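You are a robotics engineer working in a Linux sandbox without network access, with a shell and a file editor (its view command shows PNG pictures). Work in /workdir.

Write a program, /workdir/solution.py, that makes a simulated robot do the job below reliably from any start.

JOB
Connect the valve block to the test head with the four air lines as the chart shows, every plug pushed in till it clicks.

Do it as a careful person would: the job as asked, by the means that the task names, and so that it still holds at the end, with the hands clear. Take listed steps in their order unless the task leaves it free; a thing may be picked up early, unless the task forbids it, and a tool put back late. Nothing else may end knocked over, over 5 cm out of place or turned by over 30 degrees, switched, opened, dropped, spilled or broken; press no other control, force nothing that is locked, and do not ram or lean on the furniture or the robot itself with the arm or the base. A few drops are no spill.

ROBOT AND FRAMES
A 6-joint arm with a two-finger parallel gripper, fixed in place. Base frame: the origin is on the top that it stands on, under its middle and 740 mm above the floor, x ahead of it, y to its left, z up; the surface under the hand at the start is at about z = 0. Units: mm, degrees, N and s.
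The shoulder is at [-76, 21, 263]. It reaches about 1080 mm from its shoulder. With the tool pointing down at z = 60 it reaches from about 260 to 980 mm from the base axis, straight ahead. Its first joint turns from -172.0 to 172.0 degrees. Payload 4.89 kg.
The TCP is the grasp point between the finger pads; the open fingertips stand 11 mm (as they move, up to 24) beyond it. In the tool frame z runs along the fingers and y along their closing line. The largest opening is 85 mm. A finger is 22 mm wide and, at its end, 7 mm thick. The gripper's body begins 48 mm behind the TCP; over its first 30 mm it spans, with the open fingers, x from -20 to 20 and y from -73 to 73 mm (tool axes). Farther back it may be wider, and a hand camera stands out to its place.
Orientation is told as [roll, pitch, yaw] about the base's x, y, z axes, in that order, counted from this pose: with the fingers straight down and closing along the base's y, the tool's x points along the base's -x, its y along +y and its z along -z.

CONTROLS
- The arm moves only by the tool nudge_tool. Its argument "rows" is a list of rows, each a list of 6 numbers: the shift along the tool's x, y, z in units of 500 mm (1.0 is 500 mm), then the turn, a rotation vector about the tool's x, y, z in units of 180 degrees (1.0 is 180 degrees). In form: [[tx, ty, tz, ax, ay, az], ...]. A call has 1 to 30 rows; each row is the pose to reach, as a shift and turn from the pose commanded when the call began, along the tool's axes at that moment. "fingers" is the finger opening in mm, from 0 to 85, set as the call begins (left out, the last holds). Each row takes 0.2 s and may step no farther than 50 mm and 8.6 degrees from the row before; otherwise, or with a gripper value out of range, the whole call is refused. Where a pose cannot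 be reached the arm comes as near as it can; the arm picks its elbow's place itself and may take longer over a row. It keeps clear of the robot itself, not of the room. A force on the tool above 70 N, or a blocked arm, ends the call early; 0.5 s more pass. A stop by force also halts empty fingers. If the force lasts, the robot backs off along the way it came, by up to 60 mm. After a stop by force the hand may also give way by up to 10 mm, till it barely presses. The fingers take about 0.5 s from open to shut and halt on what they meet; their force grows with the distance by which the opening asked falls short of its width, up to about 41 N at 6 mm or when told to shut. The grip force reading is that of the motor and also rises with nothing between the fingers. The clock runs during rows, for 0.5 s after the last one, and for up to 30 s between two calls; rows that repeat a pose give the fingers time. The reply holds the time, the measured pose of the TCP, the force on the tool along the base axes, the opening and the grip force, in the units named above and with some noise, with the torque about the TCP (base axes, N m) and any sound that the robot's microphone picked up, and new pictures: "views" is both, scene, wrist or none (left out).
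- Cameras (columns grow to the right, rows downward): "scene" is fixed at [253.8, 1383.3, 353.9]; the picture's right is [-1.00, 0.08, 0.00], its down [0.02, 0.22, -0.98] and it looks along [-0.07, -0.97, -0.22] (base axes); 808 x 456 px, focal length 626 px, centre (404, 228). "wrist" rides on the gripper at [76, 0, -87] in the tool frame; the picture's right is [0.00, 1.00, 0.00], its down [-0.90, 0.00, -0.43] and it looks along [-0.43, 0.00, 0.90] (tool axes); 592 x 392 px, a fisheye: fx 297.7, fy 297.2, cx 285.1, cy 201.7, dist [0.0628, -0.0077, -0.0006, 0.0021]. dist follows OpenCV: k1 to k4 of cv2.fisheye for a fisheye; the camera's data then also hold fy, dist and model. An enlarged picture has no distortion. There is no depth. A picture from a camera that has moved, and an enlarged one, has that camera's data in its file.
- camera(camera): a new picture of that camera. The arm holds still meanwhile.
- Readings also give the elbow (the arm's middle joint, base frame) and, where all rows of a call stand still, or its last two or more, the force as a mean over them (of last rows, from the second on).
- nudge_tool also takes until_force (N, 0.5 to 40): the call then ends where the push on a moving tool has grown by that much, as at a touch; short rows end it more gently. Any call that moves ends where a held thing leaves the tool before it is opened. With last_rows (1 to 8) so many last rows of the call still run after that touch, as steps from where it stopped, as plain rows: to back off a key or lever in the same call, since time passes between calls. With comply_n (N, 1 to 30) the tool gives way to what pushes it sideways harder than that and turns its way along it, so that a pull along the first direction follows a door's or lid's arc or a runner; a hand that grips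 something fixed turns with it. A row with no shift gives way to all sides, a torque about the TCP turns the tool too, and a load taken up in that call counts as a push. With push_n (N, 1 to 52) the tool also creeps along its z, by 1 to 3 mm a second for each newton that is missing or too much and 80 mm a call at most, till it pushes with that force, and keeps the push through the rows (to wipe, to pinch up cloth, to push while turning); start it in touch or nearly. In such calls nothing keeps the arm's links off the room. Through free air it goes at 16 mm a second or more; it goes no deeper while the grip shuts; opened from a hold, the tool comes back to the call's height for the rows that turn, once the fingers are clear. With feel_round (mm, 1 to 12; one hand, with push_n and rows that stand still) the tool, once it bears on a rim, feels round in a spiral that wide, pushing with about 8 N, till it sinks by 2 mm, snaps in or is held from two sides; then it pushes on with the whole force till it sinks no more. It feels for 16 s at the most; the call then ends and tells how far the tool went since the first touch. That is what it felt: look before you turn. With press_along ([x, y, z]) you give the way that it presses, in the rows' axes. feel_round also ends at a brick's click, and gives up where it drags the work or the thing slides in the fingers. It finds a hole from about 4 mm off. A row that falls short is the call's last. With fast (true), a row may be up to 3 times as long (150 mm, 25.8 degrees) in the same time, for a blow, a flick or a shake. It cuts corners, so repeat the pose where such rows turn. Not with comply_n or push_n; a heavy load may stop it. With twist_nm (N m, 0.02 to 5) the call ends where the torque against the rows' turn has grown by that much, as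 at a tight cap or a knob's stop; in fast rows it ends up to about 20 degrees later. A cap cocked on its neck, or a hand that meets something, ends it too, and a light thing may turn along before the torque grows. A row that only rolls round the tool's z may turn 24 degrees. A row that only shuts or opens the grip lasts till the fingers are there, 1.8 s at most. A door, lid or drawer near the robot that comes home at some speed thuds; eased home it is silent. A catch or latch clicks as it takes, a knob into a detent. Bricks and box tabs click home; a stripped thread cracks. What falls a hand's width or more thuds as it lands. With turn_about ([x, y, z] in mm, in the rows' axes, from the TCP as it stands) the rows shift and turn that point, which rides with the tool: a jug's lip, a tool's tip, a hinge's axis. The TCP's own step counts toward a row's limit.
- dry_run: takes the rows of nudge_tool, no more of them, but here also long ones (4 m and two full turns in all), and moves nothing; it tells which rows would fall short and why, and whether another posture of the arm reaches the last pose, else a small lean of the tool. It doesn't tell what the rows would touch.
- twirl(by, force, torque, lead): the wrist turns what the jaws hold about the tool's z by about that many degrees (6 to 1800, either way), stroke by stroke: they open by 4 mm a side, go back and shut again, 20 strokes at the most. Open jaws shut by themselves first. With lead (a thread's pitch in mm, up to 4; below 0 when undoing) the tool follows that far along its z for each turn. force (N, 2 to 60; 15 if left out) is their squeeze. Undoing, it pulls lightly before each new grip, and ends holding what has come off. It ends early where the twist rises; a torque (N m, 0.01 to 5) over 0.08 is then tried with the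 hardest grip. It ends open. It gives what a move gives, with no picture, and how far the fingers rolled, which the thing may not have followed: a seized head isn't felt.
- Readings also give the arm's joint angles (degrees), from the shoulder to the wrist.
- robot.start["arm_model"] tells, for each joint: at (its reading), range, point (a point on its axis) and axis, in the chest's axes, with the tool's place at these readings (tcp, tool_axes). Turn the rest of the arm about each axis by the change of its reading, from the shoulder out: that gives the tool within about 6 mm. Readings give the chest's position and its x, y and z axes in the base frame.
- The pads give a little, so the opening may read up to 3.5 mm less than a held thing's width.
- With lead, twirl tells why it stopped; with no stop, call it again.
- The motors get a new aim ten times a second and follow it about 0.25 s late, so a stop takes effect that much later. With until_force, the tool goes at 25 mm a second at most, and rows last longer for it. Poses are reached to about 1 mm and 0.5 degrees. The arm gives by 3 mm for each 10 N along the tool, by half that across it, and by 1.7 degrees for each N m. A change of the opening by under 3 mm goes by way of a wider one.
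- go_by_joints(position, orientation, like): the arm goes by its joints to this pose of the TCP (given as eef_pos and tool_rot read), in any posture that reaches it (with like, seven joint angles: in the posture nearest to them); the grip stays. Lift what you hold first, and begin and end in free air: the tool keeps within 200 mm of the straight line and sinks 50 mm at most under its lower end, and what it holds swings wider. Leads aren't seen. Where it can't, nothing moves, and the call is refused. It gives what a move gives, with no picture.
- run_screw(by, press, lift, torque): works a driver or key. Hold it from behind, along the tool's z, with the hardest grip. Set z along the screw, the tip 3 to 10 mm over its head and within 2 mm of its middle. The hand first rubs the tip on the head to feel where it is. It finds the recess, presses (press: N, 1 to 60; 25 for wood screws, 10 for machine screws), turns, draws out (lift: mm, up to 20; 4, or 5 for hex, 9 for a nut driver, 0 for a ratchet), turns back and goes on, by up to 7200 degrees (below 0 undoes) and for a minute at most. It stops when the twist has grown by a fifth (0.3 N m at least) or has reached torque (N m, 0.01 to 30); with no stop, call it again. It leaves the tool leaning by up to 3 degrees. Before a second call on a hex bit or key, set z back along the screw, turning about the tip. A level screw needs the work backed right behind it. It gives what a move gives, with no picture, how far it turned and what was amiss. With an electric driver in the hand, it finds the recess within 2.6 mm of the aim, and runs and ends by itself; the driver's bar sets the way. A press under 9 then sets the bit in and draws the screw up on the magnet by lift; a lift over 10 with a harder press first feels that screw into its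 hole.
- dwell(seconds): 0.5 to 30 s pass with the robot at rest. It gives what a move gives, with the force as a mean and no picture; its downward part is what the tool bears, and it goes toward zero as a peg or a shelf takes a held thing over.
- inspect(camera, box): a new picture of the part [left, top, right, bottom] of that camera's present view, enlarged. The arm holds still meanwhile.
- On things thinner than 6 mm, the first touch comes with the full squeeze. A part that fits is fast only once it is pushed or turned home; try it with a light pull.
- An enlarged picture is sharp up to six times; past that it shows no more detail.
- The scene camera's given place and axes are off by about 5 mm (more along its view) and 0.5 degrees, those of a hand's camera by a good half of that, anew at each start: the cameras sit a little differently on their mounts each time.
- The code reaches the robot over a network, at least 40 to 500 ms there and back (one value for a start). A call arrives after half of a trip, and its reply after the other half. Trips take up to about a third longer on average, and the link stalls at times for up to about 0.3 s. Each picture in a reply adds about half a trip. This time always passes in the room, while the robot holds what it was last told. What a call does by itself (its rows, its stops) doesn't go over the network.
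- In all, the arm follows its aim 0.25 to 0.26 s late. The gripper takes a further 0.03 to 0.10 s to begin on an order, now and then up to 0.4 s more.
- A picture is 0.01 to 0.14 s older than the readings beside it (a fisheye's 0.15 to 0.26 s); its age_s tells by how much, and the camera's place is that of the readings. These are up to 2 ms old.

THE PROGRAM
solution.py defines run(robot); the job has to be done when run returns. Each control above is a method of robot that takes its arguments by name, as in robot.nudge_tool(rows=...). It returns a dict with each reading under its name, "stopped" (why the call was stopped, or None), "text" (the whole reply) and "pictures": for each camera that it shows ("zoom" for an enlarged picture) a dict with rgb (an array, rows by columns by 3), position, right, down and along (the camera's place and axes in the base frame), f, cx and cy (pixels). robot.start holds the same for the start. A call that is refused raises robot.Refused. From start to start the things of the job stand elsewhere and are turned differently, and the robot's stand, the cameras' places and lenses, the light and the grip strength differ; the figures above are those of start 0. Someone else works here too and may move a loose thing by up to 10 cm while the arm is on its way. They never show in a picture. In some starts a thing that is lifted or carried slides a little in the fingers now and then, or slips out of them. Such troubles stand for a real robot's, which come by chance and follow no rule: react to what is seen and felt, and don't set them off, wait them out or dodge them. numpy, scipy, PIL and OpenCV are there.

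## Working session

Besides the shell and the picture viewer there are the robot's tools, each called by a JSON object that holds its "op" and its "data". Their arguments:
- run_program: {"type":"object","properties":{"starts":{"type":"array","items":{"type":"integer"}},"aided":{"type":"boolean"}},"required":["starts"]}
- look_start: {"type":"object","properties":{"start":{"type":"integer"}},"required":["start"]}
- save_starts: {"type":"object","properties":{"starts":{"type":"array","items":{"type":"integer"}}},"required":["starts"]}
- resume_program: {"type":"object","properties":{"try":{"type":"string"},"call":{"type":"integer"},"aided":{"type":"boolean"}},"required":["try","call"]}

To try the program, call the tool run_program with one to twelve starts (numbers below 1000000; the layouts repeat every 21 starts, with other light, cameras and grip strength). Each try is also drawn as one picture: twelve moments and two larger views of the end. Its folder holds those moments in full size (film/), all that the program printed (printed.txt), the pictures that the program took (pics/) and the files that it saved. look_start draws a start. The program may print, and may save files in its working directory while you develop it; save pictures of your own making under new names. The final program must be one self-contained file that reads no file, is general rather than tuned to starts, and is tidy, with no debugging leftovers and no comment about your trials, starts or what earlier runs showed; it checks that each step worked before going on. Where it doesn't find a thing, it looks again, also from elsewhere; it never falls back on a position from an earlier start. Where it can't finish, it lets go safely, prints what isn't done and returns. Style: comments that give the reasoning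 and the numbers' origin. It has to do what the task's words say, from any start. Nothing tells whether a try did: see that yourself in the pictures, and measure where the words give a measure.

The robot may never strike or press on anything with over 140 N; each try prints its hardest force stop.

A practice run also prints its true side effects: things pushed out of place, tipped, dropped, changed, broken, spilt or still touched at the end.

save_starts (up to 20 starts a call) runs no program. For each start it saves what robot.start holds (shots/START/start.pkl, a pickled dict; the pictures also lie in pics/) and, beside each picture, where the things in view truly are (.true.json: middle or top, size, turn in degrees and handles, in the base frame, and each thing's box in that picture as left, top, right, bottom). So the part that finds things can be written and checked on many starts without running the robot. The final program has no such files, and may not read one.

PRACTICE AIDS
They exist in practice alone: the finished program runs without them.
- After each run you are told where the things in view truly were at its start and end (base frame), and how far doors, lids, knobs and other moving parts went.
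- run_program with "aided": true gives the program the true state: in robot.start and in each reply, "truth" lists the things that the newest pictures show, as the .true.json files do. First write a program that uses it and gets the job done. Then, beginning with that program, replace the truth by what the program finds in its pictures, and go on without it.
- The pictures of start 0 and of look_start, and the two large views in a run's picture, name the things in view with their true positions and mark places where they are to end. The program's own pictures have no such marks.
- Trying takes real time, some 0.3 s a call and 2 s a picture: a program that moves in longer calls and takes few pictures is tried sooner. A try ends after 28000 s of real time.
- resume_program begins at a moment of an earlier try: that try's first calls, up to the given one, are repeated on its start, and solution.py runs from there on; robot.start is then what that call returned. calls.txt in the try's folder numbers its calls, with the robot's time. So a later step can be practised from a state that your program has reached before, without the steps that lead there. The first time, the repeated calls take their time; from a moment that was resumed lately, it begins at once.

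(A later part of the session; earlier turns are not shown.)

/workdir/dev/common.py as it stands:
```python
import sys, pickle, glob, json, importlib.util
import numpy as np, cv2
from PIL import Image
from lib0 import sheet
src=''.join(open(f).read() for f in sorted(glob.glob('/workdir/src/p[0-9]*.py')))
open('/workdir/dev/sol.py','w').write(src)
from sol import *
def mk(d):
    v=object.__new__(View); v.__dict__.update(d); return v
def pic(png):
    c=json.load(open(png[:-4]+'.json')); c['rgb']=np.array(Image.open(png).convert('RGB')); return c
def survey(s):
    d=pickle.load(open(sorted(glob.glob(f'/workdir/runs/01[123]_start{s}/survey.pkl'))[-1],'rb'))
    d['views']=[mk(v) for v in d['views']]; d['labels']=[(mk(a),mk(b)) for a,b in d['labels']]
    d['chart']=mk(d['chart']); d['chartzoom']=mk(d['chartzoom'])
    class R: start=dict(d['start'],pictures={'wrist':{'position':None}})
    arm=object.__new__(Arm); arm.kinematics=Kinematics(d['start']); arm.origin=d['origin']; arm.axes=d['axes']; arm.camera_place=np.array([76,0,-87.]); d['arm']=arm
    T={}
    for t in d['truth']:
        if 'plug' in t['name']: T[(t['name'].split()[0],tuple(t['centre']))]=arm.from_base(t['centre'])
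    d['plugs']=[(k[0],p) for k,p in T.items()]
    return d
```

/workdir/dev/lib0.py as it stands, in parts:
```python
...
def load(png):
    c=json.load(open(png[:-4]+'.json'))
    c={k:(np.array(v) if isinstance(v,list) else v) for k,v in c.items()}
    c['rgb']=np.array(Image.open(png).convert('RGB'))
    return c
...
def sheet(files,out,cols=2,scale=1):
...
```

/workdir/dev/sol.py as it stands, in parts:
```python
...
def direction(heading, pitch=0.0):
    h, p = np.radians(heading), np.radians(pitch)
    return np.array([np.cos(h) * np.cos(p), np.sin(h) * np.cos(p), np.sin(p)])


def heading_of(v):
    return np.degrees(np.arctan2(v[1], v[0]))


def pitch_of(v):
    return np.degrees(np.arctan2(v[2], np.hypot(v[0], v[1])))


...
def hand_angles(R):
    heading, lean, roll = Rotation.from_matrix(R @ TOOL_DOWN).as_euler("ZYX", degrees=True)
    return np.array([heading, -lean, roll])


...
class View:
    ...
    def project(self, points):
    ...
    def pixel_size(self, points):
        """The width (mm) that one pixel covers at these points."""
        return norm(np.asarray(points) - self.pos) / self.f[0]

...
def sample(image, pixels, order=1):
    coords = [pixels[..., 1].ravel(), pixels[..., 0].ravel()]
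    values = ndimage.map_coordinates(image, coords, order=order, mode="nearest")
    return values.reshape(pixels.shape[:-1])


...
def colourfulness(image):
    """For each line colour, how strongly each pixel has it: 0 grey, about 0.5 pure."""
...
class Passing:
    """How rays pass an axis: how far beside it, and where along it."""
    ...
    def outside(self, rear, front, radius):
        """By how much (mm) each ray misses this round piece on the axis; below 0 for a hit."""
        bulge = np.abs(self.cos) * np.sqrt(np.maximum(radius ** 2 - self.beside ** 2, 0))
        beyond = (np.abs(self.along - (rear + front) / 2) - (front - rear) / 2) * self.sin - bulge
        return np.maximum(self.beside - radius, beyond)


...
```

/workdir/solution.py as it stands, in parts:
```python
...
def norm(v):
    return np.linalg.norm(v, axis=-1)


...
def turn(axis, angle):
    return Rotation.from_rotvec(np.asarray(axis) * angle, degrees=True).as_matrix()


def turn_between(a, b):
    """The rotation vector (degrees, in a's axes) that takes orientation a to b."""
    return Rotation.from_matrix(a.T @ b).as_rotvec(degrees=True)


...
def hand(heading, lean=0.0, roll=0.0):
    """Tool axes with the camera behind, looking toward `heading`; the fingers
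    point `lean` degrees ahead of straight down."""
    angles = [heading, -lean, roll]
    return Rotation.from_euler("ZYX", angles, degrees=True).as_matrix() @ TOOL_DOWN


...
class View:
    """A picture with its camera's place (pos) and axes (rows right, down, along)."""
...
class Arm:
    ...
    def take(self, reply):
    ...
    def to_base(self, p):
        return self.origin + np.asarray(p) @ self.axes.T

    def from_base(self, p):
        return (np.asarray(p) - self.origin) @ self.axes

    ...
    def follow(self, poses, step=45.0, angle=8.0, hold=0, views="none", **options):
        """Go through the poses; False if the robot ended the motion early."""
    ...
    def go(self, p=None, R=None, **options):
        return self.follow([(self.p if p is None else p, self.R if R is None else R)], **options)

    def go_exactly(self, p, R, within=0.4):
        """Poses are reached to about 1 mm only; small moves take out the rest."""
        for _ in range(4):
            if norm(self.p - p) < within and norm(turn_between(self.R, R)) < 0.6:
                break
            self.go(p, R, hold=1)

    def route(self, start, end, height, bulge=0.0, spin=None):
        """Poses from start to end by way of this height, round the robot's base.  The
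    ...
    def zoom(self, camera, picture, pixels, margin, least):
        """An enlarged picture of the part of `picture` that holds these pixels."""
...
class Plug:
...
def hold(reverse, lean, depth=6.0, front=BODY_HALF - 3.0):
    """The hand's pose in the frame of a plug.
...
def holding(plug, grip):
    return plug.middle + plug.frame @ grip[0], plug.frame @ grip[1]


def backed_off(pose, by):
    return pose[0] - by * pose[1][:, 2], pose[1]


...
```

View /workdir/dev/a.png

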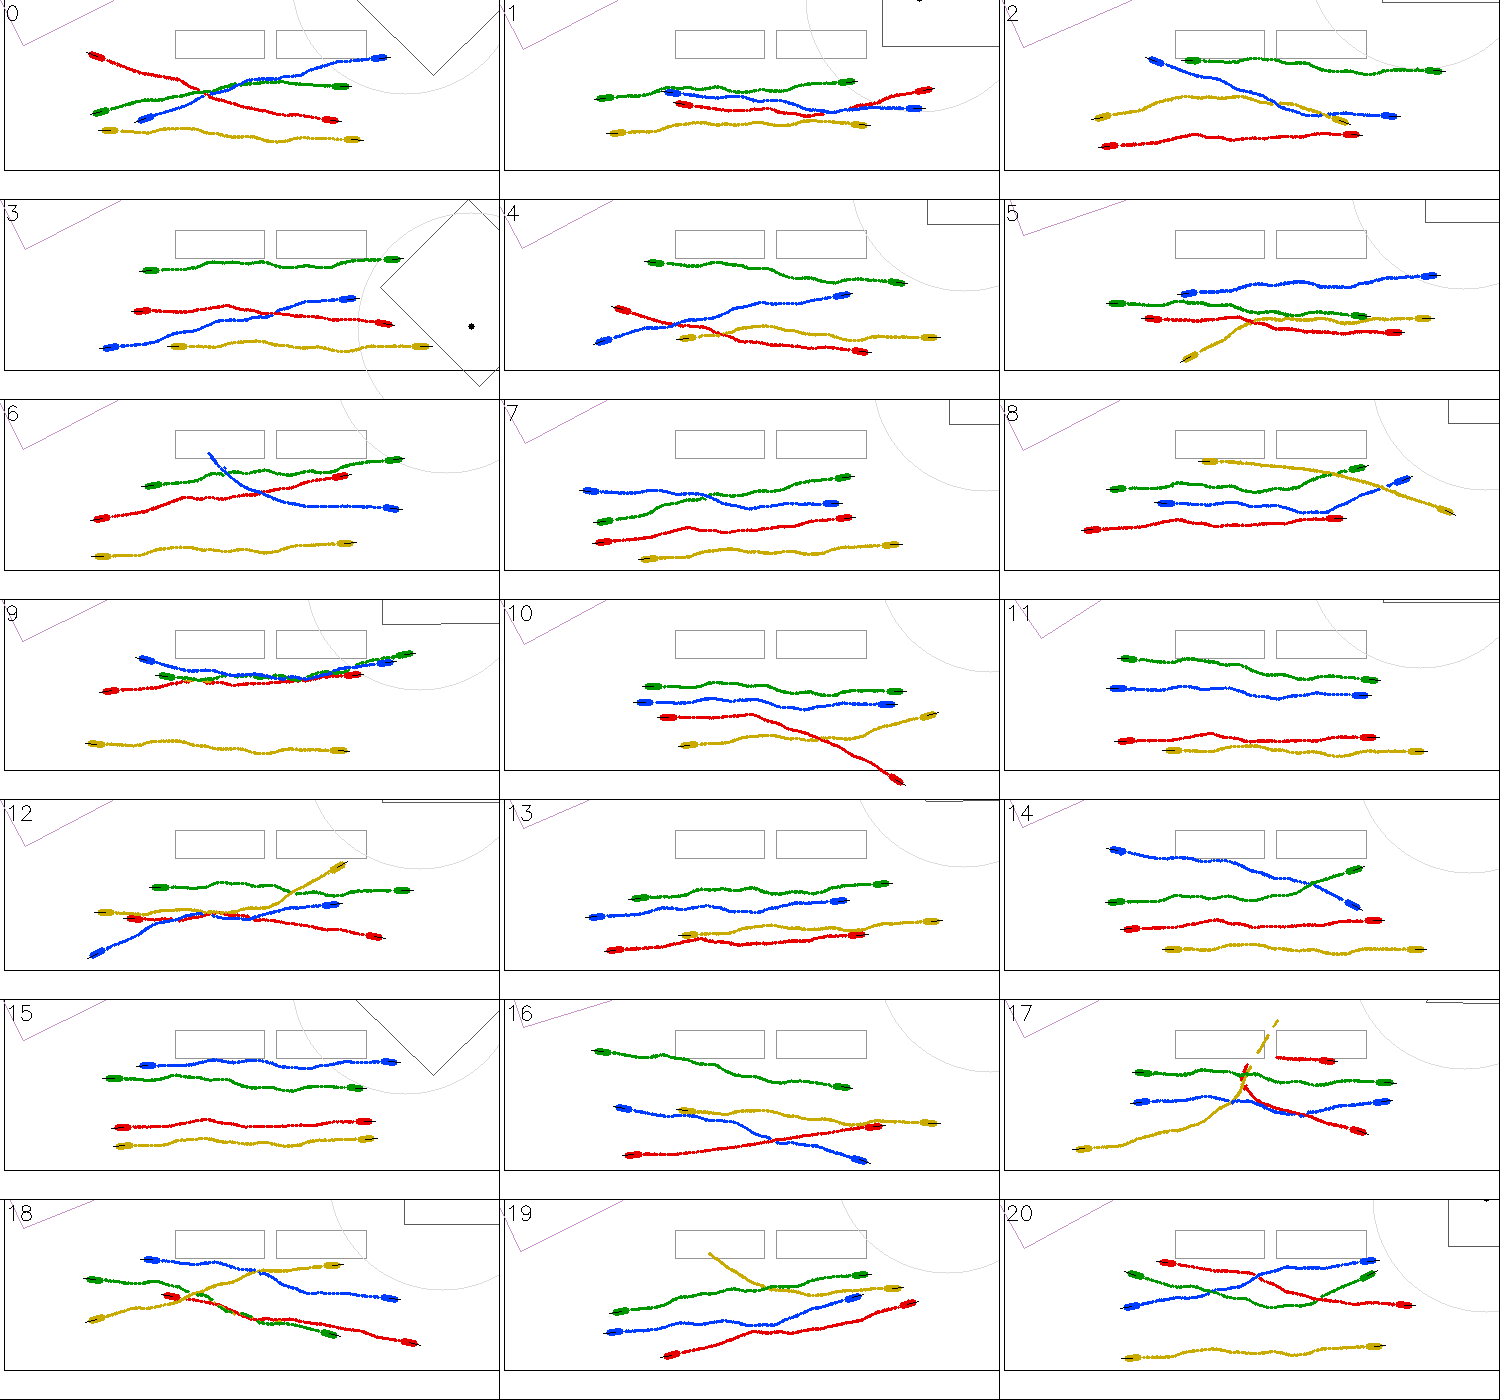

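```bash
cd /workdir; sed -n 1,75p runs/014_start12/calls.txt | cut -c1-150; sed -n 1,12p runs/014_start12/printed.txt | cut -c1-200
```

```text
1 0.1 s inspect
2 0.5 s dry_run
3 4.1 s nudge_tool
4 4.2 s inspect
5 4.5 s dry_run
6 6.4 s nudge_tool
7 6.6 s dry_run
8 8.5 s nudge_tool
9 8.7 s inspect
10 8.8 s dry_run
11 10.6 s nudge_tool
12 10.7 s dry_run
13 12.5 s nudge_tool
14 12.6 s inspect
15 12.8 s dry_run
16 14.8 s nudge_tool
17 15.9 s dry_run
18 18.5 s nudge_tool
19 18.6 s inspect
20 19.2 s dry_run
21 21.6 s nudge_tool
22 22.1 s dry_run
23 24.7 s nudge_tool
24 25.2 s dry_run
25 27.8 s nudge_tool
26 30.8 s dry_run
27 34.4 s nudge_tool
28 34.9 s dry_run
29 37.1 s nudge_tool
30 37.9 s dry_run
31 38.0 s dry_run
32 39.7 s nudge_tool
33 40.7 s nudge_tool
34 41.7 s nudge_tool
35 42.6 s nudge_tool
36 43.6 s nudge_tool
37 45.0 s nudge_tool
38 46.0 s nudge_tool
39 47.0 s nudge_tool
40 47.9 s nudge_tool
41 48.9 s nudge_tool
42 50.3 s nudge_tool
43 54.3 s nudge_tool
44 55.2 s nudge_tool
45 56.2 s nudge_tool
46 57.2 s nudge_tool
47 58.1 s nudge_tool
48 58.2 s inspect
49 59.2 s nudge_tool
50 61.4 s nudge_tool
51 62.4 s nudge_tool
52 63.4 s nudge_tool
53 64.3 s nudge_tool
54 65.3 s nudge_tool
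55 65.4 s inspect
56 66.4 s nudge_tool
57 68.0 s nudge_tool
58 69.0 s nudge_tool
59 70.0 s nudge_tool
60 70.9 s nudge_tool
61 71.9 s nudge_tool
62 72.0 s inspect
63 73.0 s nudge_tool
64 75.5 s nudge_tool
65 76.4 s nudge_tool
66 77.4 s nudge_tool
67 78.4 s nudge_tool
68 79.3 s nudge_tool
69 79.4 s inspect
70 80.4 s nudge_tool
71 82.3 s nudge_tool
72 83.2 s nudge_tool
73 84.2 s nudge_tool
74 85.2 s nudge_tool
75 86.2 s nudge_tool
bench [574.2 235.    0. ] -179.93 40.92 [ 0.73 -0.49 -4.36 -0.2  -0.14 -0.24]
[[(0, 18), (180, -18)], [(0, 18), (180, -18)], [(0, 18), (180, -18)], [(0, 18), (180, -18)], [(0, 26), (180, -22)], [(0, 26), (180, -30)], [(0, 26), (180, -30)], [(0, 26), (180, -26)]]
survey 28 r:(-134 -140 7 h178),(411 -181 7 h-10) y:(-199 -126 7 h178),(-198 -126 7 h178) g:(-75 -69 7 h-179),(474 -76 7 h-0) b:(312 -108 7 h5),(-218 -218 7 h-154)
  at port 7 angles [-90. -26.  -0.] gap 13.9 F [0.1 0.4 0.5]
   try 0 0 tip [-0.3  0.4  0.4] F [ 0.2 -2.  -1. ] True
   try 0 2 tip [0.2 0.1 2.7] F [ 0.5 -0.4 -0.7] True
   try 0 -2 tip [ 0.5  0.5 -2.3] F [-0.2 -1.4  0.4] True
   try 0 4 tip [0.4 0.3 3.4] F [-0.5  0.6  0.1] True
   try 0 -4 tip [-1.1  2.2 -4.2] F [-1.3  1.2 -1.6] True
   try 2 0 tip [2.3 0.4 0.8] F [ 0.3 -0.8  0.1] True
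   try -2 0 tip [-1.1  0.6  0.1] F [ 0.5 -1.4 -0.4] True
survey 118 r:(411 -182 7 h-10),(-133 -141 7 h178) y:(-198 -124 7 h178),(330 -27 7 h28) g:(-99 -54 7 h176),(442 -130 7 h-6) b:(-217 -218 7 h-154),(309 -96 7 h14)
```

```bash
cd /workdir; cat > dev/n3.py <<'E'
from common import *
D=[]
for s in (20,12,10,2):
    L=pickle.load(open(f'runs/014_start{s}/log.pkl','rb'))
    for r in L:
        if not r['tries']: continue
        r['s']=s
        for t in r['tries'][2:]: t.pop('view')
        D.append(r)
pickle.dump(D,open('dev/inhand.pkl','wb')); print(len(D))
E
python dev/n3.py
cat > dev/n4.py <<'E'
from common import *
D=pickle.load(open('dev/inhand.pkl','rb'))
def fit(v,colour,mid,axis):
    img=cv2.GaussianBlur(v.rgb.astype(np.float32),(0,0),1.2)
    val=colourfulness(img)[colour]
    x=np.array([*mid,heading_of(axis),pitch_of(axis)]); g=x.copy()
    size=v.pixel_size(mid); at=v.project(mid)
    pix=np.stack(np.meshgrid(np.arange(0,592,2),np.arange(0,592,2)),-1).reshape(-1,2).astype(float)
    rays=v.rays(pix); val=sample(val,pix)
    for soft in (1.0,0.4,0.15):
        P=Passing(v.pos,rays,x[:3],direction(*x[3:])); o=P.outside(-13,13,7)
        keep=(np.abs(o)<3*soft+0.5)&(P.outside(-24,-13,5.5)>0.5)&((P.outside(13,26,3.5)>0.5))
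        full=np.median(val[(o<-1)&(o>-3)&(P.outside(-24,-13,5.5)>0.5)])
        seen=np.clip(val[keep]/full*1.5-0.15,0,1); r=rays[keep]
        def f(x):
            o=Passing(v.pos,r,x[:3],direction(*x[3:])).outside(-13,13,7)
            return np.append(0.5-0.5*np.tanh(o/soft)-seen,(x-g)*(.1,.1,.3,.1,.05))
        x=least_squares(f,x,loss='soft_l1',f_scale=.3,max_nfev=15).x
    return x
ims=[]
for r in D:
    t=r['tries'][0]; v=mk(t['view']); p,R=t['pose']
    mid=p+R@r['in_hand'][0]; ax=R@r['in_hand'][1]
    x=fit(v,r['colour'],mid,ax); a=direction(*x[3:])
    dt=x[:3]+26*a-(mid+26*ax)
    ds=np.array([q['depth'] for q in r['tries']]); k=ds[:,1].argmax()
    print(r['s'],r['colour'][0],r['port'],int(round(hand_angles(R)[1])),'dmid',(x[:3]-mid).round(1),'yaw %.1f pitch %.1f'%(x[3]-90,x[4]),'dtip',dt.round(1),'best',ds[k].round(1),'min %.1f'%ds[:,1].min(),len(ds))
    P=Passing(v.pos,v.rays(np.stack(np.meshgrid(np.arange(592),np.arange(592)),-1).astype(float)),x[:3],a)
    im=v.rgb.copy(); im[np.abs(P.outside(-13,13,7))<0.05]=(255,0,255); im[np.abs(P.outside(13,26,3.25))<0.05]=(0,255,255)
    c=int(v.project(mid)[0]); ims.append(im[:,max(c-125,0):c+125])
sheet(ims[:12],'dev/a.png',6)
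E
python dev/n4.py
```

```text
53
20 r 5 -30 dmid [-0.4  1.4 -2.5] yaw 0.1 pitch -0.1 dtip [-0.5  1.4 -2.6] best [-0.6 -0.  -2.1] min -1.3 7
20 r 5 -30 dmid [-0.4  1.4  2.5] yaw -0.1 pitch -45.9 dtip [ -0.3  -6.5 -16. ] best [-0.3  1.1 -1.7] min -0.5 7
20 y 4 -22 dmid [-0.   0.6 -3.7] yaw 0.7 pitch -7.0 dtip [-0.2  0.4 -6.8] best [ 0.2  0.7 -0.9] min -0.7 7
20 y 4 26 dmid [-0.3  5.9 -3.4] yaw -2.3 pitch 1.0 dtip [ 0.7  5.9 -2.9] best [0.1 3.7 0.5] min 3.7 1
20 y 1 18 dmid [-1.1  1.9  0. ] yaw 0.4 pitch -0.2 dtip [-1.3  1.9 -0.2] best [ 0.6  1.8 -1.7] min 0.2 7
20 y 1 18 dmid [-0.6 -0.8 -0.3] yaw 1.4 pitch -4.6 dtip [-1.  -0.8 -2.3] best [-0.1  2.5  0.6] min 2.5 1
20 r 5 -30 dmid [-0.1  0.2 -2.2] yaw 0.3 pitch -10.3 dtip [-0.4 -0.2 -7. ] best [-0.5  0.6 -1.7] min -0.7 7
20 r 5 -30 dmid [-0.5  0.5 -1.6] yaw 1.0 pitch -6.8 dtip [-1.   0.3 -4.7] best [-0.3  0.4 -2.3] min -1.0 7
20 r 5 26 dmid [-0.5 -0.8  0.1] yaw 0.4 pitch -4.0 dtip [-0.7 -0.9 -1.8] best [ 0.4  4.2 -0.2] min 4.2 1
20 r 3 18 dmid [-0.6  1.5 -1.5] yaw -0.6 pitch 0.2 dtip [-0.4  1.5 -1.4] best [ 0.8  2.8 -1.1] min 0.7 3
20 b 6 -30 dmid [-0.3  0.7  7.8] yaw 0.8 pitch -22.8 dtip [-0.5 -1.3 -2. ] best [ 0.3  1.  -0.7] min -1.0 7
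20 b 6 -30 dmid [-0.5  0.7  9. ] yaw -0.5 pitch -13.5 dtip [-0.4  0.   2.9] best [-0.1  2.6  0.6] min 2.6 1
12 g 7 -26 dmid [ 1.2 -0.4 -1.8] yaw 0.5 pitch -3.8 dtip [ 1.  -0.5 -3.5] best [-1.1  2.2 -4.2] min 0.1 7
12 g 7 -26 dmid [ 1.4 -0.9 -2.3] yaw 0.7 pitch -3.5 dtip [ 1.  -1.  -3.9] best [-0.6  2.1 -4.3] min 0.4 7
12 g 7 -26 dmid [ 1.5 -0.1 -1.1] yaw -0.1 pitch -3.1 dtip [ 1.7 -0.1 -2.5] best [-0.2  0.9 -2.1] min -0.3 7
12 r 5 -30 dmid [ 1.4 -0.7 -2.4] yaw -0.4 pitch -3.7 dtip [ 1.4 -0.8 -4. ] best [-0.7  2.6 -0.6] min 2.6 1
12 y 4 -22 dmid [ 1.2 -1.5 -0.6] yaw 0.3 pitch -18.5 dtip [ 1.1 -2.9 -8.8] best [-0.8  2.7 -1.7] min 1.1 3
12 y 1 18 dmid [0.7 3.7 2.5] yaw 0.0 pitch -9.4 dtip [ 0.8  3.4 -1.7] best [-0.3  0.1 -2.9] min -1.2 7
12 y 1 18 dmid [ 0.7  3.4 -0.7] yaw 0.1 pitch -4.8 dtip [ 0.7  3.3 -2.9] best [-1.1  0.6  0.4] min -0.2 7
12 y 1 18 dmid [0.7 2.9 2.4] yaw -0.5 pitch -17.3 dtip [ 0.8  1.8 -5.2] best [-0.9  1.  -0.3] min -0.6 7
12 y 1 18 dmid [ 0.7  2.1 -0.6] yaw -0.2 pitch 0.0 dtip [ 0.8  2.1 -0.6] best [-0.5  2.2 -0.9] min 0.3 7
12 y 1 18 dmid [ 0.9  3.7 -1.3] yaw 0.0 pitch -0.1 dtip [ 1.   3.7 -1.3] best [-0.3  0.8 -2. ] min -0.2 7
12 y 1 18 dmid [ 0.8  3.3 -1.3] yaw -0.7 pitch -1.8 dtip [ 1.   3.3 -2. ] best [-1.   2.  -1.1] min -0.0 7
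12 g 7 -26 dmid [ 1.5 -1.3 -2.9] yaw 0.9 pitch -4.0 dtip [ 0.9 -1.4 -4.6] best [-0.8  4.  -4.8] min 0.7 7
12 y 1 18 dmid [ 0.8  2.1 -0.4] yaw 0.1 pitch -1.2 dtip [ 0.9  2.1 -1. ] best [-1.   2.7 -1.5] min -0.0 3
12 g 7 -26 dmid [1.6 0.  0.7] yaw 0.3 pitch -14.2 dtip [ 1.5 -0.7 -5.4] best [-0.3  0.9 -4.7] min 0.1 7
12 g 7 -26 dmid [ 1.6 -0.7 -1.5] yaw 0.5 pitch -3.9 dtip [ 1.4 -0.8 -3.1] best [ 1.   1.2 -3.6] min 0.5 7
12 g 7 -26 dmid [ 1.5 -0.8 -1.4] yaw 0.6 pitch -3.0 dtip [ 1.3 -0.8 -2.9] best [-0.6  1.6 -3. ] min 0.5 7
12 g 7 -26 dmid [ 1.3 -0.8 -2.9] yaw 1.1 pitch -3.7 dtip [ 0.8 -0.9 -4.7] best [-0.9  2.5 -4.1] min 0.4 7
12 g 7 -26 dmid [ 1.5 -0.7 -1.9] yaw 0.4 pitch -3.5 dtip [ 1.3 -0.7 -3.7] best [-0.   1.8 -2.5] min 0.3 7
12 g 7 -26 dmid [ 1.3 -0.6 -1.2] yaw 0.2 pitch -3.8 dtip [ 1.2 -0.7 -2.8] best [-0.3  1.8 -2.9] min 0.2 7
12 g 7 -26 dmid [ 1.3 -1.4 -2.6] yaw 0.4 pitch -3.8 dtip [ 1.1 -1.5 -4.2] best [-0.   2.1 -2.5] min 0.8 7
12 g 7 -26 dmid [ 1.4 -1.2 -1.8] yaw 0.3 pitch -3.4 dtip [ 1.2 -1.2 -3.5] best [ 0.5  1.6 -4.5] min 0.5 7
12 g 7 -26 dmid [ 1.4 -0.8 -2.4] yaw 1.0 pitch -3.5 dtip [ 1.  -0.9 -4. ] best [-0.3  2.  -1.8] min 0.7 7
12 g 7 -26 dmid [ 1.6 -0.5 -1. ] yaw 0.3 pitch -3.5 dtip [ 1.4 -0.6 -2.7] best [-0.9  3.2 -2.5] min 0.6 3
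12 g 2 18 dmid [ 0.5  5.6 -0.9] yaw -0.3 pitch -5.2 dtip [ 0.6  5.5 -3.2] best [-0.1 -0.4 -0.4] min -1.6 7
10 g 7 -26 dmid [-1.3  1.  -3.7] yaw -0.4 pitch -3.8 dtip [-1.3  1.  -5.5] best [-0.4  1.  -4.1] min -1.3 7
10 y 4 -22 dmid [-1.   0.1 -0.2] yaw 0.8 pitch -19.9 dtip [-1.3 -1.5 -8.6] best [-0.5  1.9 -1.9] min -0.1 7
10 y 4 26 dmid [0.9 0.2 5.6] yaw -0.3 pitch -20.3 dtip [ 1.1 -1.4 -3.4] best [-1.3  2.5 -0.5] min 0.5 7
10 y 4 26 dmid [ 1.1 -2.   3.4] yaw -2.2 pitch -5.7 dtip [ 2.2 -2.2  0.9] best [-1.3  1.6 -0.3] min -0.0 7
10 y 4 26 dmid [ 1.1 -2.1  3.2] yaw -2.8 pitch -4.6 dtip [ 2.5 -2.2  1.3] best [-1.6  1.6 -1. ] min 0.1 7
10 y 4 26 dmid [ 0.8 -2.3  6.5] yaw 0.1 pitch -20.8 dtip [ 0.6 -4.  -2.7] best [-0.2  1.4 -0.1] min 0.1 7
10 y 4 26 dmid [ 1.   0.1 -0.6] yaw 0.1 pitch -4.5 dtip [ 0.8  0.  -2.4] best [-0.3  1.4  0.8] min -0.3 7
10 y 4 26 dmid [0.6 0.1 5.4] yaw 0.1 pitch -21.2 dtip [ 0.5 -1.6 -4.1] best [-0.3  0.9  0. ] min -0.1 7
10 y 4 26 dmid [ 0.8 -1.2  1.9] yaw -0.7 pitch -4.6 dtip [ 1.1 -1.3 -0.3] best [-0.5  3.2 -0.5] min 3.2 1
10 y 1 18 dmid [1.2 1.7 2.3] yaw -0.8 pitch -19.4 dtip [ 1.6  0.2 -6.3] best [-1.4 -0.6  0.4] min -1.6 7
10 y 1 18 dmid [ 1.  -0.9  1.2] yaw -1.1 pitch -4.4 dtip [ 1.7 -1.  -0.8] best [-0.8  2.8  0.1] min 2.8 1
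2 b 6 -30 dmid [-0.2  1.9  9.9] yaw 0.3 pitch -31.1 dtip [-0.4 -1.9 -3.8] best [ 0.4  0.3 -3.9] min -1.6 7
2 b 6 -30 dmid [-0.3  1.2 11.3] yaw -0.6 pitch -33.9 dtip [-0.  -3.2 -3.5] best [ 0.1  0.3 -2.1] min -1.1 7
2 r 5 -30 dmid [ 0.1  1.4 -3.4] yaw -0.0 pitch 0.5 dtip [ 0.   1.4 -3.4] best [ 0.4  1.1 -0.8] min -0.8 7
2 r 5 -30 dmid [-0.4  0.5 -2.2] yaw 0.7 pitch -0.7 dtip [-0.6  0.5 -2.7] best [ 0.3  1.2 -3.7] min -0.6 7
2 b 6 -30 dmid [-0.4  0.5 11.9] yaw -0.4 pitch -36.1 dtip [-0.3 -4.5 -3.7] best [0.4 1.1 0.1] min -0.4 7
2 b 6 -30 dmid [-0.5  0.8  9.4] yaw -0.4 pitch -35.5 dtip [-0.5 -4.  -5.8] best [ 0.1  1.8 -0.9] min -0.3 7
```

View /workdir/dev/a.png

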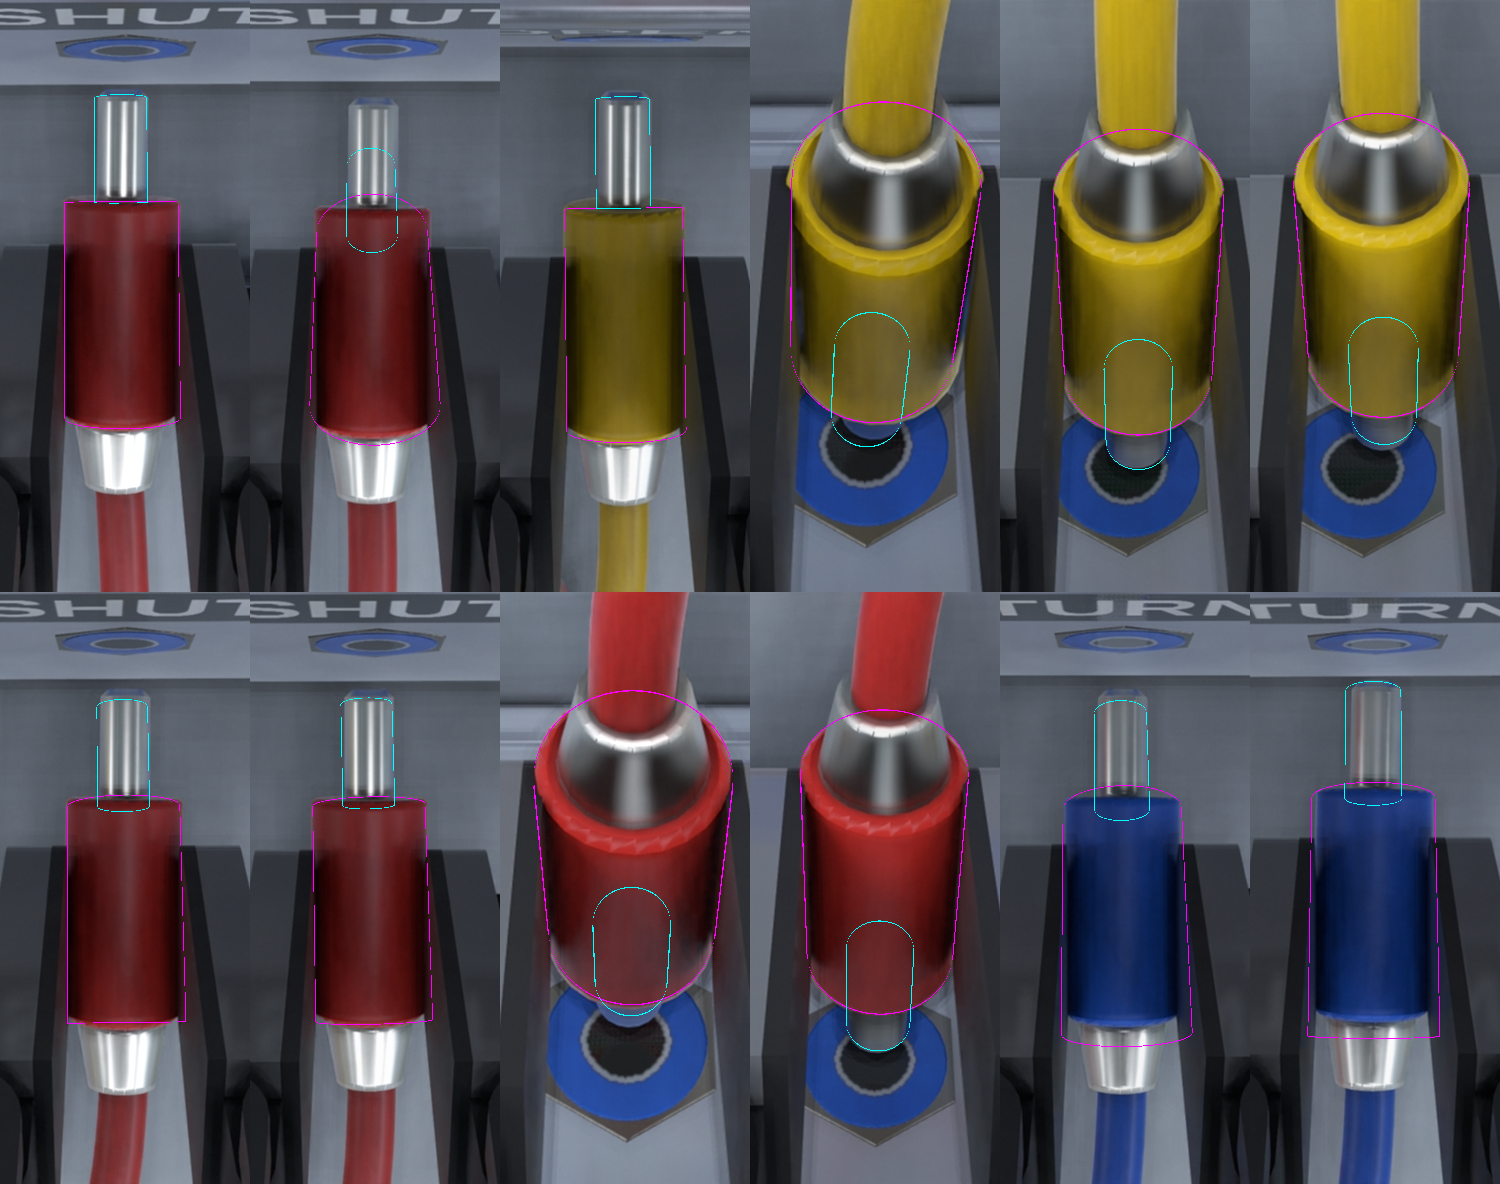

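```bash
cd /workdir; git add -A src dev/*.py >/dev/null 2>&1; git commit -qm "first full attempt" ; cat > dev/x_t1.py <<'E'


def resumed(robot, origin, heading, err):
    arm = object.__new__(Arm)
    arm.robot, arm.heard = robot, []
    arm.origin, arm.axes, arm.camera_error = np.array(origin, float), turn(Z, heading), np.array(err, float)
    arm.take(robot.start)
    return arm


def run(robot):
    arm = resumed(robot, [574.2, 235, 0], -179.93, [0.73, -0.49, -4.36, -0.2, -0.14, -0.24])
    p0, R0 = arm.pose
    def say(w):
        print(w, "t", arm.reply["t"], (arm.p - p0 - 7 * Y).round(1), turn_between(R0, arm.R).round(1), "F", arm.force.round(1), arm.gap, arm.heard, arm.stopped)
    arm.go(p0 + 5 * Y, R0, hold=1); say("near")
    r = robot.nudge_tool(rows=[[0] * 6] * 2, push_n=16, feel_round=6, press_along=(Y @ arm.R).tolist(), views="wrist")
    arm.take(r); say("feel"); print(r["text"])
    arm.go(hold=2); say("rest")
    arm.go(arm.p - 8 * Y, step=1.0, until_force=14, hold=2); say("pull")
    arm.go(hold=2, views="both"); say("rest")
    arm.go(fingers=24, hold=2); say("open")
    arm.go(*backed_off(arm.pose, 45), views="wrist"); say("back")
E
cat src/p*.py dev/x_t1.py > solution.py
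```

```text
bash: git: command not found
```

{"op": "resume_program", "data": {"try": "014_start12", "call": 48}}

```text
start 12: the program ran to its end; ended at 75 s after 7 calls; force stops 0; side effects: none; picture: runs/015_start12/film.png
truly, at the start (base frame, mm): blue air line middle [533.0, 379.0, 7.0]; blue air plug middle [795.0, 454.0, 7.0], turned 115.0 degrees; blue air plug middle [261.0, 342.0, 7.0], turned -84.0 degrees; yellow air line middle [502.0, 342.0, 5.0]; yellow air plug middle [776.0, 361.0, 7.0], turned -93.0 degrees; yellow air plug middle [246.0, 257.0, 7.0], turned 133.0 degrees; green air line middle [376.0, 307.0, 4.0]; green air plug middle [652.0, 304.0, 7.0], turned 80.0 degrees; green air plug middle [99.0, 311.0, 7.0], turned 87.0 degrees; red air line middle [436.0, 382.0, 7.0]; red air plug middle [711.0, 374.0, 7.0], turned -93.0 degrees; red air plug middle [162.0, 416.0, 7.0], turned 81.0 degrees
truly, at the end (base frame, mm): blue air line middle [534.0, 380.0, 7.0]; blue air plug middle [795.0, 454.0, 7.0], turned 115.0 degrees; blue air plug middle [262.0, 343.0, 7.0], turned -81.0 degrees; yellow air line middle [502.0, 342.0, 6.0]; yellow air plug middle [776.0, 360.0, 7.0], turned 87.0 degrees; yellow air plug middle [246.0, 257.0, 7.0], turned -59.0 degrees; green air line middle [406.0, 319.0, 10.0]; green air plug middle [666.0, 296.0, 7.0], turned -85.0 degrees; green air plug middle [224.0, 255.0, 37.0], turned 116.0 degrees; red air line middle [436.0, 383.0, 7.0]; red air plug middle [711.0, 376.0, 8.0], turned -91.0 degrees; red air plug middle [162.0, 418.0, 7.0], turned 81.0 degrees
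near t 58.9 [-0.3 -2.   1. ] [0. 0. 0.] F [0.5 0.3 0.1] 14.2 [] None
feel t 67.8 [ 0.5 14.3  3. ] [ 1.4 -7.6  1.1] F [-0.5 -8.4 -0.6] 14.2 ['snap'] stopped in row 2: it sank and bears again, or is held from two sides; the commanded pose is now the measured one
t: 67.8
eef_pos: [224.4, 256.2, 64.8]
tool_rot: [-1.9, 18.2, 89.1]
ft_force: [0.8, -0.5, -0.3]
mean force: [0.44, 8.39, -0.62]
torque: [-0.08, -0.01, 0.02]
finger_gap: 14.2
grasp_force: 41.8
joint angles: [43.2, 12.9, 0.0, 144.7, 146.1, 104.3, -44.8]
elbow: [122.9, 71.1, 677.0]
joints allow a turn about the tool's z of: [220.0, -130.0]
the tool went since the first touch: [-0.5, -14.1, 2.0]
chest position: [-0.0, 0.0, 263.0]
chest axes: [[1.0, 0.0, 0.0], [0.0, 1.0, 0.0], [0.0, 0.0, 1.0]]
heard: snap
stopped in row 2: it sank and bears again, or is held from two sides; the commanded pose is now the measured one
rest t 69.0 [ 0.5 14.3  3. ] [ 1.4 -7.6  1.1] F [-0.2  1.2 -0.3] 14.2 ['snap'] None
pull t 71.6 [0.3 6.4 3.1] [ 1.3 -7.6  1.1] F [1.1 0.6 0.7] 14.2 ['snap', 'pop'] None
rest t 72.7 [0.3 6.4 3.1] [ 1.3 -7.6  1.1] F [1.  0.7 0.4] 14.2 ['snap', 'pop'] None
open t 74.2 [0.3 6.4 3.1] [ 1.3 -7.6  1.1] F [-0.2 -0.   0.2] 24.6 ['snap', 'pop'] None
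back t 75.0 [ 0.3 -6.1 48.2] [ 1.4 -7.7  1.1] F [ 0.9 -0.7 -0.6] 24.6 ['snap', 'pop'] None
```

```bash
cd /workdir; mkdir -p bak; cp -r src bak/src_v1; python - <<'E'
s=open('dev/x_t1.py').read()
s=s[:s.index('    arm.go(p0 + 5')]+'''    tip = (np.array([350, -7, 40.92]) - p0) @ R0
    arm.go(p0 + 5 * Y, R0, hold=1); say("near")
    r = robot.nudge_tool(rows=[[0] * 6] * 2, push_n=14, feel_round=6, press_along=(Y @ arm.R).tolist(), turn_about=tip.tolist(), views="wrist")
    arm.take(r); say("feel")
    arm.go(hold=2); say("rest")
    for k in range(8):
        arm.go(arm.p - 0.7 * Y, hold=2); say("pull")
'''
open('dev/x_t1.py','w').write(s)
E
cat src/p*.py dev/x_t1.py > solution.py
```

```text
(no output)
```

{"op": "resume_program", "data": {"try": "014_start12", "call": 48}}

```text
start 12: the program ran to its end; ended at 76 s after 11 calls; force stops 0; side effects: al green line b is still touched; picture: runs/016_start12/film.png
truly, at the start (base frame, mm): blue air line middle [533.0, 379.0, 7.0]; blue air plug middle [795.0, 454.0, 7.0], turned 115.0 degrees; blue air plug middle [261.0, 342.0, 7.0], turned -84.0 degrees; yellow air line middle [502.0, 342.0, 5.0]; yellow air plug middle [776.0, 361.0, 7.0], turned -93.0 degrees; yellow air plug middle [246.0, 257.0, 7.0], turned 133.0 degrees; green air line middle [376.0, 307.0, 4.0]; green air plug middle [652.0, 304.0, 7.0], turned 80.0 degrees; green air plug middle [99.0, 311.0, 7.0], turned 87.0 degrees; red air line middle [436.0, 382.0, 7.0]; red air plug middle [711.0, 374.0, 7.0], turned -93.0 degrees; red air plug middle [162.0, 416.0, 7.0], turned 81.0 degrees
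truly, at the end (base frame, mm): blue air line middle [534.0, 380.0, 7.0]; blue air plug middle [795.0, 454.0, 7.0], turned 115.0 degrees; blue air plug middle [262.0, 343.0, 7.0], turned -81.0 degrees; yellow air line middle [502.0, 342.0, 6.0]; yellow air plug middle [776.0, 360.0, 7.0], turned 87.0 degrees; yellow air plug middle [246.0, 257.0, 7.0], turned -59.0 degrees; green air line middle [405.0, 318.0, 14.0]; green air plug middle [664.0, 301.0, 7.0], turned -83.0 degrees; green air plug middle [225.0, 254.0, 42.0], turned -120.0 degrees; red air line middle [436.0, 383.0, 7.0]; red air plug middle [711.0, 376.0, 8.0], turned -91.0 degrees; red air plug middle [162.0, 418.0, 7.0], turned 81.0 degrees
near t 58.9 [ 0.1 -2.1  0.9] [0. 0. 0.] F [ 1.  -0.4 -0.7] 14.0 [] None
feel t 65.3 [-0.1  8.4  4.2] [ 0.2 -0.8  0.4] F [ 0.  -7.3 -1.4] 14.0 [] stopped in row 2: it sank and bears again, or is held from two sides; the commanded pose is now the measured one
rest t 66.5 [0.  8.4 4.2] [ 0.3 -0.8  0.3] F [ 0.3 -0.4 -0.2] 14.0 [] None
pull t 67.7 [0.  8.4 4.1] [ 0.3 -0.8  0.3] F [ 0.2 -0.2 -0.3] 14.0 [] None
pull t 68.8 [0.  8.2 3.9] [ 0.3 -0.5  0.3] F [0.1 4.1 0.9] 14.0 [] None
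pull t 70.0 [0.1 7.9 3.4] [ 0.4 -0.3  0.2] F [-2.3  6.5  1. ] 14.0 [] None
pull t 71.2 [0.  7.9 3.4] [ 0.3 -0.4  0.3] F [-0.5  5.   1.5] 14.0 [] None
pull t 72.4 [-0.2  7.5  3.2] [ 0.1 -0.4  0.3] F [2.  5.2 1.8] 14.0 [] None
pull t 73.5 [-0.2  5.7  3.4] [ 0.3 -0.6  0.3] F [-0.5  3.8  1.5] 14.0 [] None
pull t 74.7 [-0.2  5.4  3.6] [ 0.3 -0.6  0.3] F [-0.   3.3  1.1] 14.0 [] None
pull t 75.9 [0.2 4.9 3.8] [ 0.6 -0.8  0.1] F [-4.2  3.8 -2.6] 14.0 [] None
```

```bash
cd /workdir; ls runs/016_start12/pics runs/015_start12/pics; python - <<'E'
from PIL import Image
import glob
a=Image.open('runs/016_start12/film.png'); print(a.size); a.crop((0,600,1280,1000)).save('dev/a.png')
E
```

```text
runs/015_start12/pics:
058_zoom.json
058_zoom.png
060_wrist.json
060_wrist.png
064_scene.json
064_scene.png
064_wrist.json
064_wrist.png
066_wrist.json
066_wrist.png

runs/016_start12/pics:
059_zoom.json
059_zoom.png
061_wrist.json
061_wrist.png
(1280, 1000)
```

View /workdir/dev/a.png

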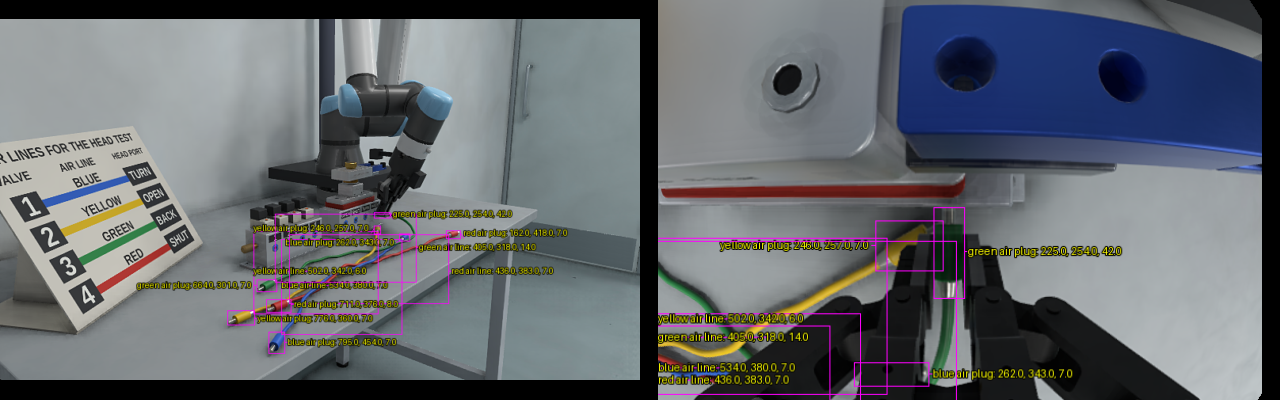

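```bash
cd /workdir; python - <<'E'
s=open('dev/x_t1.py').read()
s=s[:s.index('    tip = (np')]+'''    mid = (np.array([350, -33, 40.92]) - p0) @ R0
    for k in range(6):
        arm.go(p0 + k * np.array([0.7, -1.3, 0.85]), R0, hold=2, views="wrist")
        T = [t for t in arm.reply["truth"] if t["name"] == "green air plug" and t["centre"][2] > 20]
        if k == 0: print(T)
        print((arm.from_base(T[0]["centre"]) - (arm.p + arm.R @ mid)).round(1))
    arm.go_exactly(p0, R0)
    pic = robot.camera(camera="scene")["pictures"]["scene"]
    px = View(pic).project(arm.to_base([[350, -20, 41]]))
    arm.zoom("scene", pic, px, 0, 70)
'''
open('dev/x_t1.py','w').write(s)
E
cat src/p*.py dev/x_t1.py > solution.py
```

```text
(no output)
```

{"op": "resume_program", "data": {"try": "014_start12", "call": 48, "aided": true}}

```text
start 12: the program ran to its end; ended at 69 s after 12 calls; force stops 0; side effects: al green line b is still touched; picture: runs/017_start12/film.png
truly, at the start (base frame, mm): blue air line middle [533.0, 379.0, 7.0]; blue air plug middle [795.0, 454.0, 7.0], turned 115.0 degrees; blue air plug middle [261.0, 342.0, 7.0], turned -84.0 degrees; yellow air line middle [502.0, 342.0, 5.0]; yellow air plug middle [776.0, 361.0, 7.0], turned -93.0 degrees; yellow air plug middle [246.0, 257.0, 7.0], turned 133.0 degrees; green air line middle [376.0, 307.0, 4.0]; green air plug middle [652.0, 304.0, 7.0], turned 80.0 degrees; green air plug middle [99.0, 311.0, 7.0], turned 87.0 degrees; red air line middle [436.0, 382.0, 7.0]; red air plug middle [711.0, 374.0, 7.0], turned -93.0 degrees; red air plug middle [162.0, 416.0, 7.0], turned 81.0 degrees
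truly, at the end (base frame, mm): blue air line middle [534.0, 380.0, 7.0]; blue air plug middle [795.0, 454.0, 7.0], turned 115.0 degrees; blue air plug middle [262.0, 343.0, 7.0], turned -81.0 degrees; yellow air line middle [502.0, 342.0, 6.0]; yellow air plug middle [776.0, 360.0, 7.0], turned 87.0 degrees; yellow air plug middle [246.0, 257.0, 7.0], turned -65.0 degrees; green air line middle [404.0, 320.0, 10.0]; green air plug middle [662.0, 301.0, 7.0], turned -82.0 degrees; green air plug middle [224.0, 265.0, 40.0], turned 99.0 degrees; red air line middle [436.0, 383.0, 7.0]; red air plug middle [711.0, 376.0, 8.0], turned -91.0 degrees; red air plug middle [162.0, 418.0, 7.0], turned 81.0 degrees
[{'name': 'green air plug', 'centre': [225.0, 265.0, 40.0], 'size': [14.0, 14.0, 47.0], 'yaw': 100.0, 'tilt': 99, 'foot_top_z': [29.0, 51.0]}]
[-0.8  2.6 -0.9]
[-1.   1.8 -0.7]
[-0.9  2.1 -0.7]
[-0.7  2.  -0.4]
[-1.1  2.5 -1.1]
[-0.2  1.9 -0.9]
```

```bash
cd /workdir; ls runs/017_start12/pics | tail -4; cp $(ls runs/017_start12/pics/*zoom.png | tail -1) dev/a.png; python - <<'E'
import json,glob
for s in (12,20,0):
    for f in glob.glob(f'shots/{s}/pics/*scene.true.json'):
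        d=json.load(open(f)); d=d if isinstance(d,list) else d.get('things',d)
        print(s,[(t['name'][:1],t['centre'],t.get('tilt'),t.get('foot_top_z')) for t in d if 'plug' in t['name']])
E
```

```text
072_scene.json
072_scene.png
073_zoom.json
073_zoom.png
12 [('b', [795.0, 454.0, 7.0], 90, [-1.0, 15.0]), ('b', [261.0, 342.0, 7.0], 90, [-1.0, 15.0]), ('y', [776.0, 361.0, 7.0], 90, [-1.0, 15.0]), ('y', [246.0, 257.0, 7.0], 87, [-2.0, 17.0]), ('g', [652.0, 304.0, 7.0], 90, [0.0, 14.0]), ('g', [99.0, 311.0, 7.0], 90, [0.0, 14.0]), ('r', [711.0, 374.0, 7.0], 91, [-3.0, 17.0]), ('r', [162.0, 416.0, 7.0], 89, [-3.0, 17.0])]
20 [('b', [868.0, 247.0, 8.0], 93, [-2.0, 17.0]), ('b', [326.0, 144.0, 8.0], 93, [-2.0, 17.0]), ('y', [865.0, 364.0, 7.0], 90, [0.0, 14.0]), ('y', [313.0, 338.0, 7.0], 90, [0.0, 14.0]), ('g', [859.0, 175.0, 7.0], 90, [-1.0, 15.0]), ('g', [328.0, 176.0, 7.0], 90, [-1.0, 15.0]), ('r', [786.0, 147.0, 7.0], 90, [0.0, 14.0]), ('r', [245.0, 244.0, 7.0], 90, [0.0, 14.0])]
0 [('b', [255.0, 645.0, 7.0], 90, [0.0, 14.0]), ('b', [-25.0, 169.0, 7.0], 90, [-1.0, 15.0]), ('y', [292.0, 720.0, 7.0], 90, [0.0, 14.0]), ('y', [-113.0, 344.0, 7.0], 90, [0.0, 14.0]), ('g', [337.0, 705.0, 8.0], 93, [-3.0, 19.0]), ('g', [-9.0, 277.0, 7.0], 90, [-3.0, 17.0]), ('r', [432.0, 621.0, 7.0], 90, [-1.0, 15.0]), ('r', [-47.0, 347.0, 7.0], 90, [-1.0, 15.0])]
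```

View /workdir/dev/a.png

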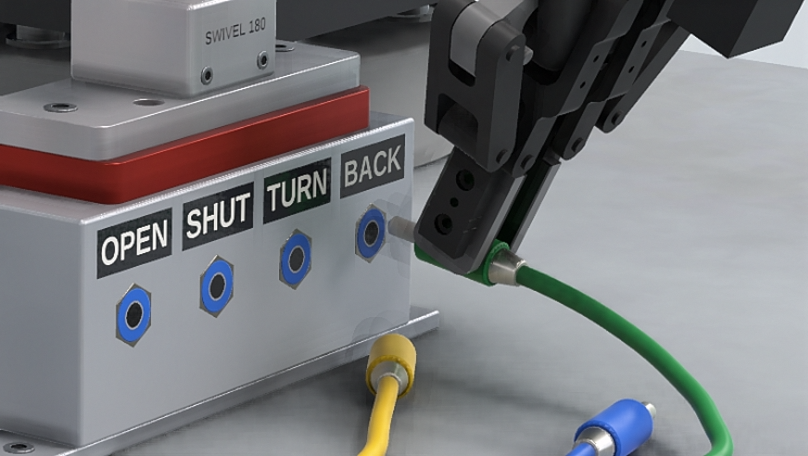

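```bash
cd /workdir; python - <<'E'
s=open('dev/x_t1.py').read()
s=s[:s.index('    mid = (np')]+'''    def tell(w):
        arm.go(hold=2, views="wrist")
        T = min([t for t in arm.reply["truth"] if t["name"] == "green air plug"], key=lambda t: norm(arm.from_base(t["centre"]) - arm.p))
        print(w, arm.reply["t"], arm.p.round(1), hand_angles(arm.R).round(1), "in hand", ((arm.from_base(T["centre"]) - arm.p) @ arm.R).round(1), T["centre"][2], "tilt", T["tilt"], arm.force.round(1), arm.reply["torque"], arm.gap)
    tell("table")
    for dz in (5, 15, 33):
        arm.go(p0 + dz * Z, R0, step=10); tell(dz)
    robot.dwell(seconds=10); tell("wait")
    R = hand(-90, -26)
    grip = hold(True, 26)
    end = holding(Plug(np.array([350, -56, 40.0]), Y), grip)
    path = arm.route(arm.pose, end, 0, 0, 90)
    for part in np.array_split(np.arange(len(path)), 3):
        arm.follow([path[k] for k in part], step=20); tell("turning")
    arm.go(arm.p + 34 * Z); tell("up")
    arm.go(*end); tell("down")
    arm.go(end[0] + (p0[2] - end[0][2]) * Z, step=5, until_force=20); tell("pressed")
    arm.go(*end, step=10); tell("up again")
'''
open('dev/x_t1.py','w').write(s)
E
cat src/p*.py dev/x_t1.py > solution.py
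```

```text
(no output)
```

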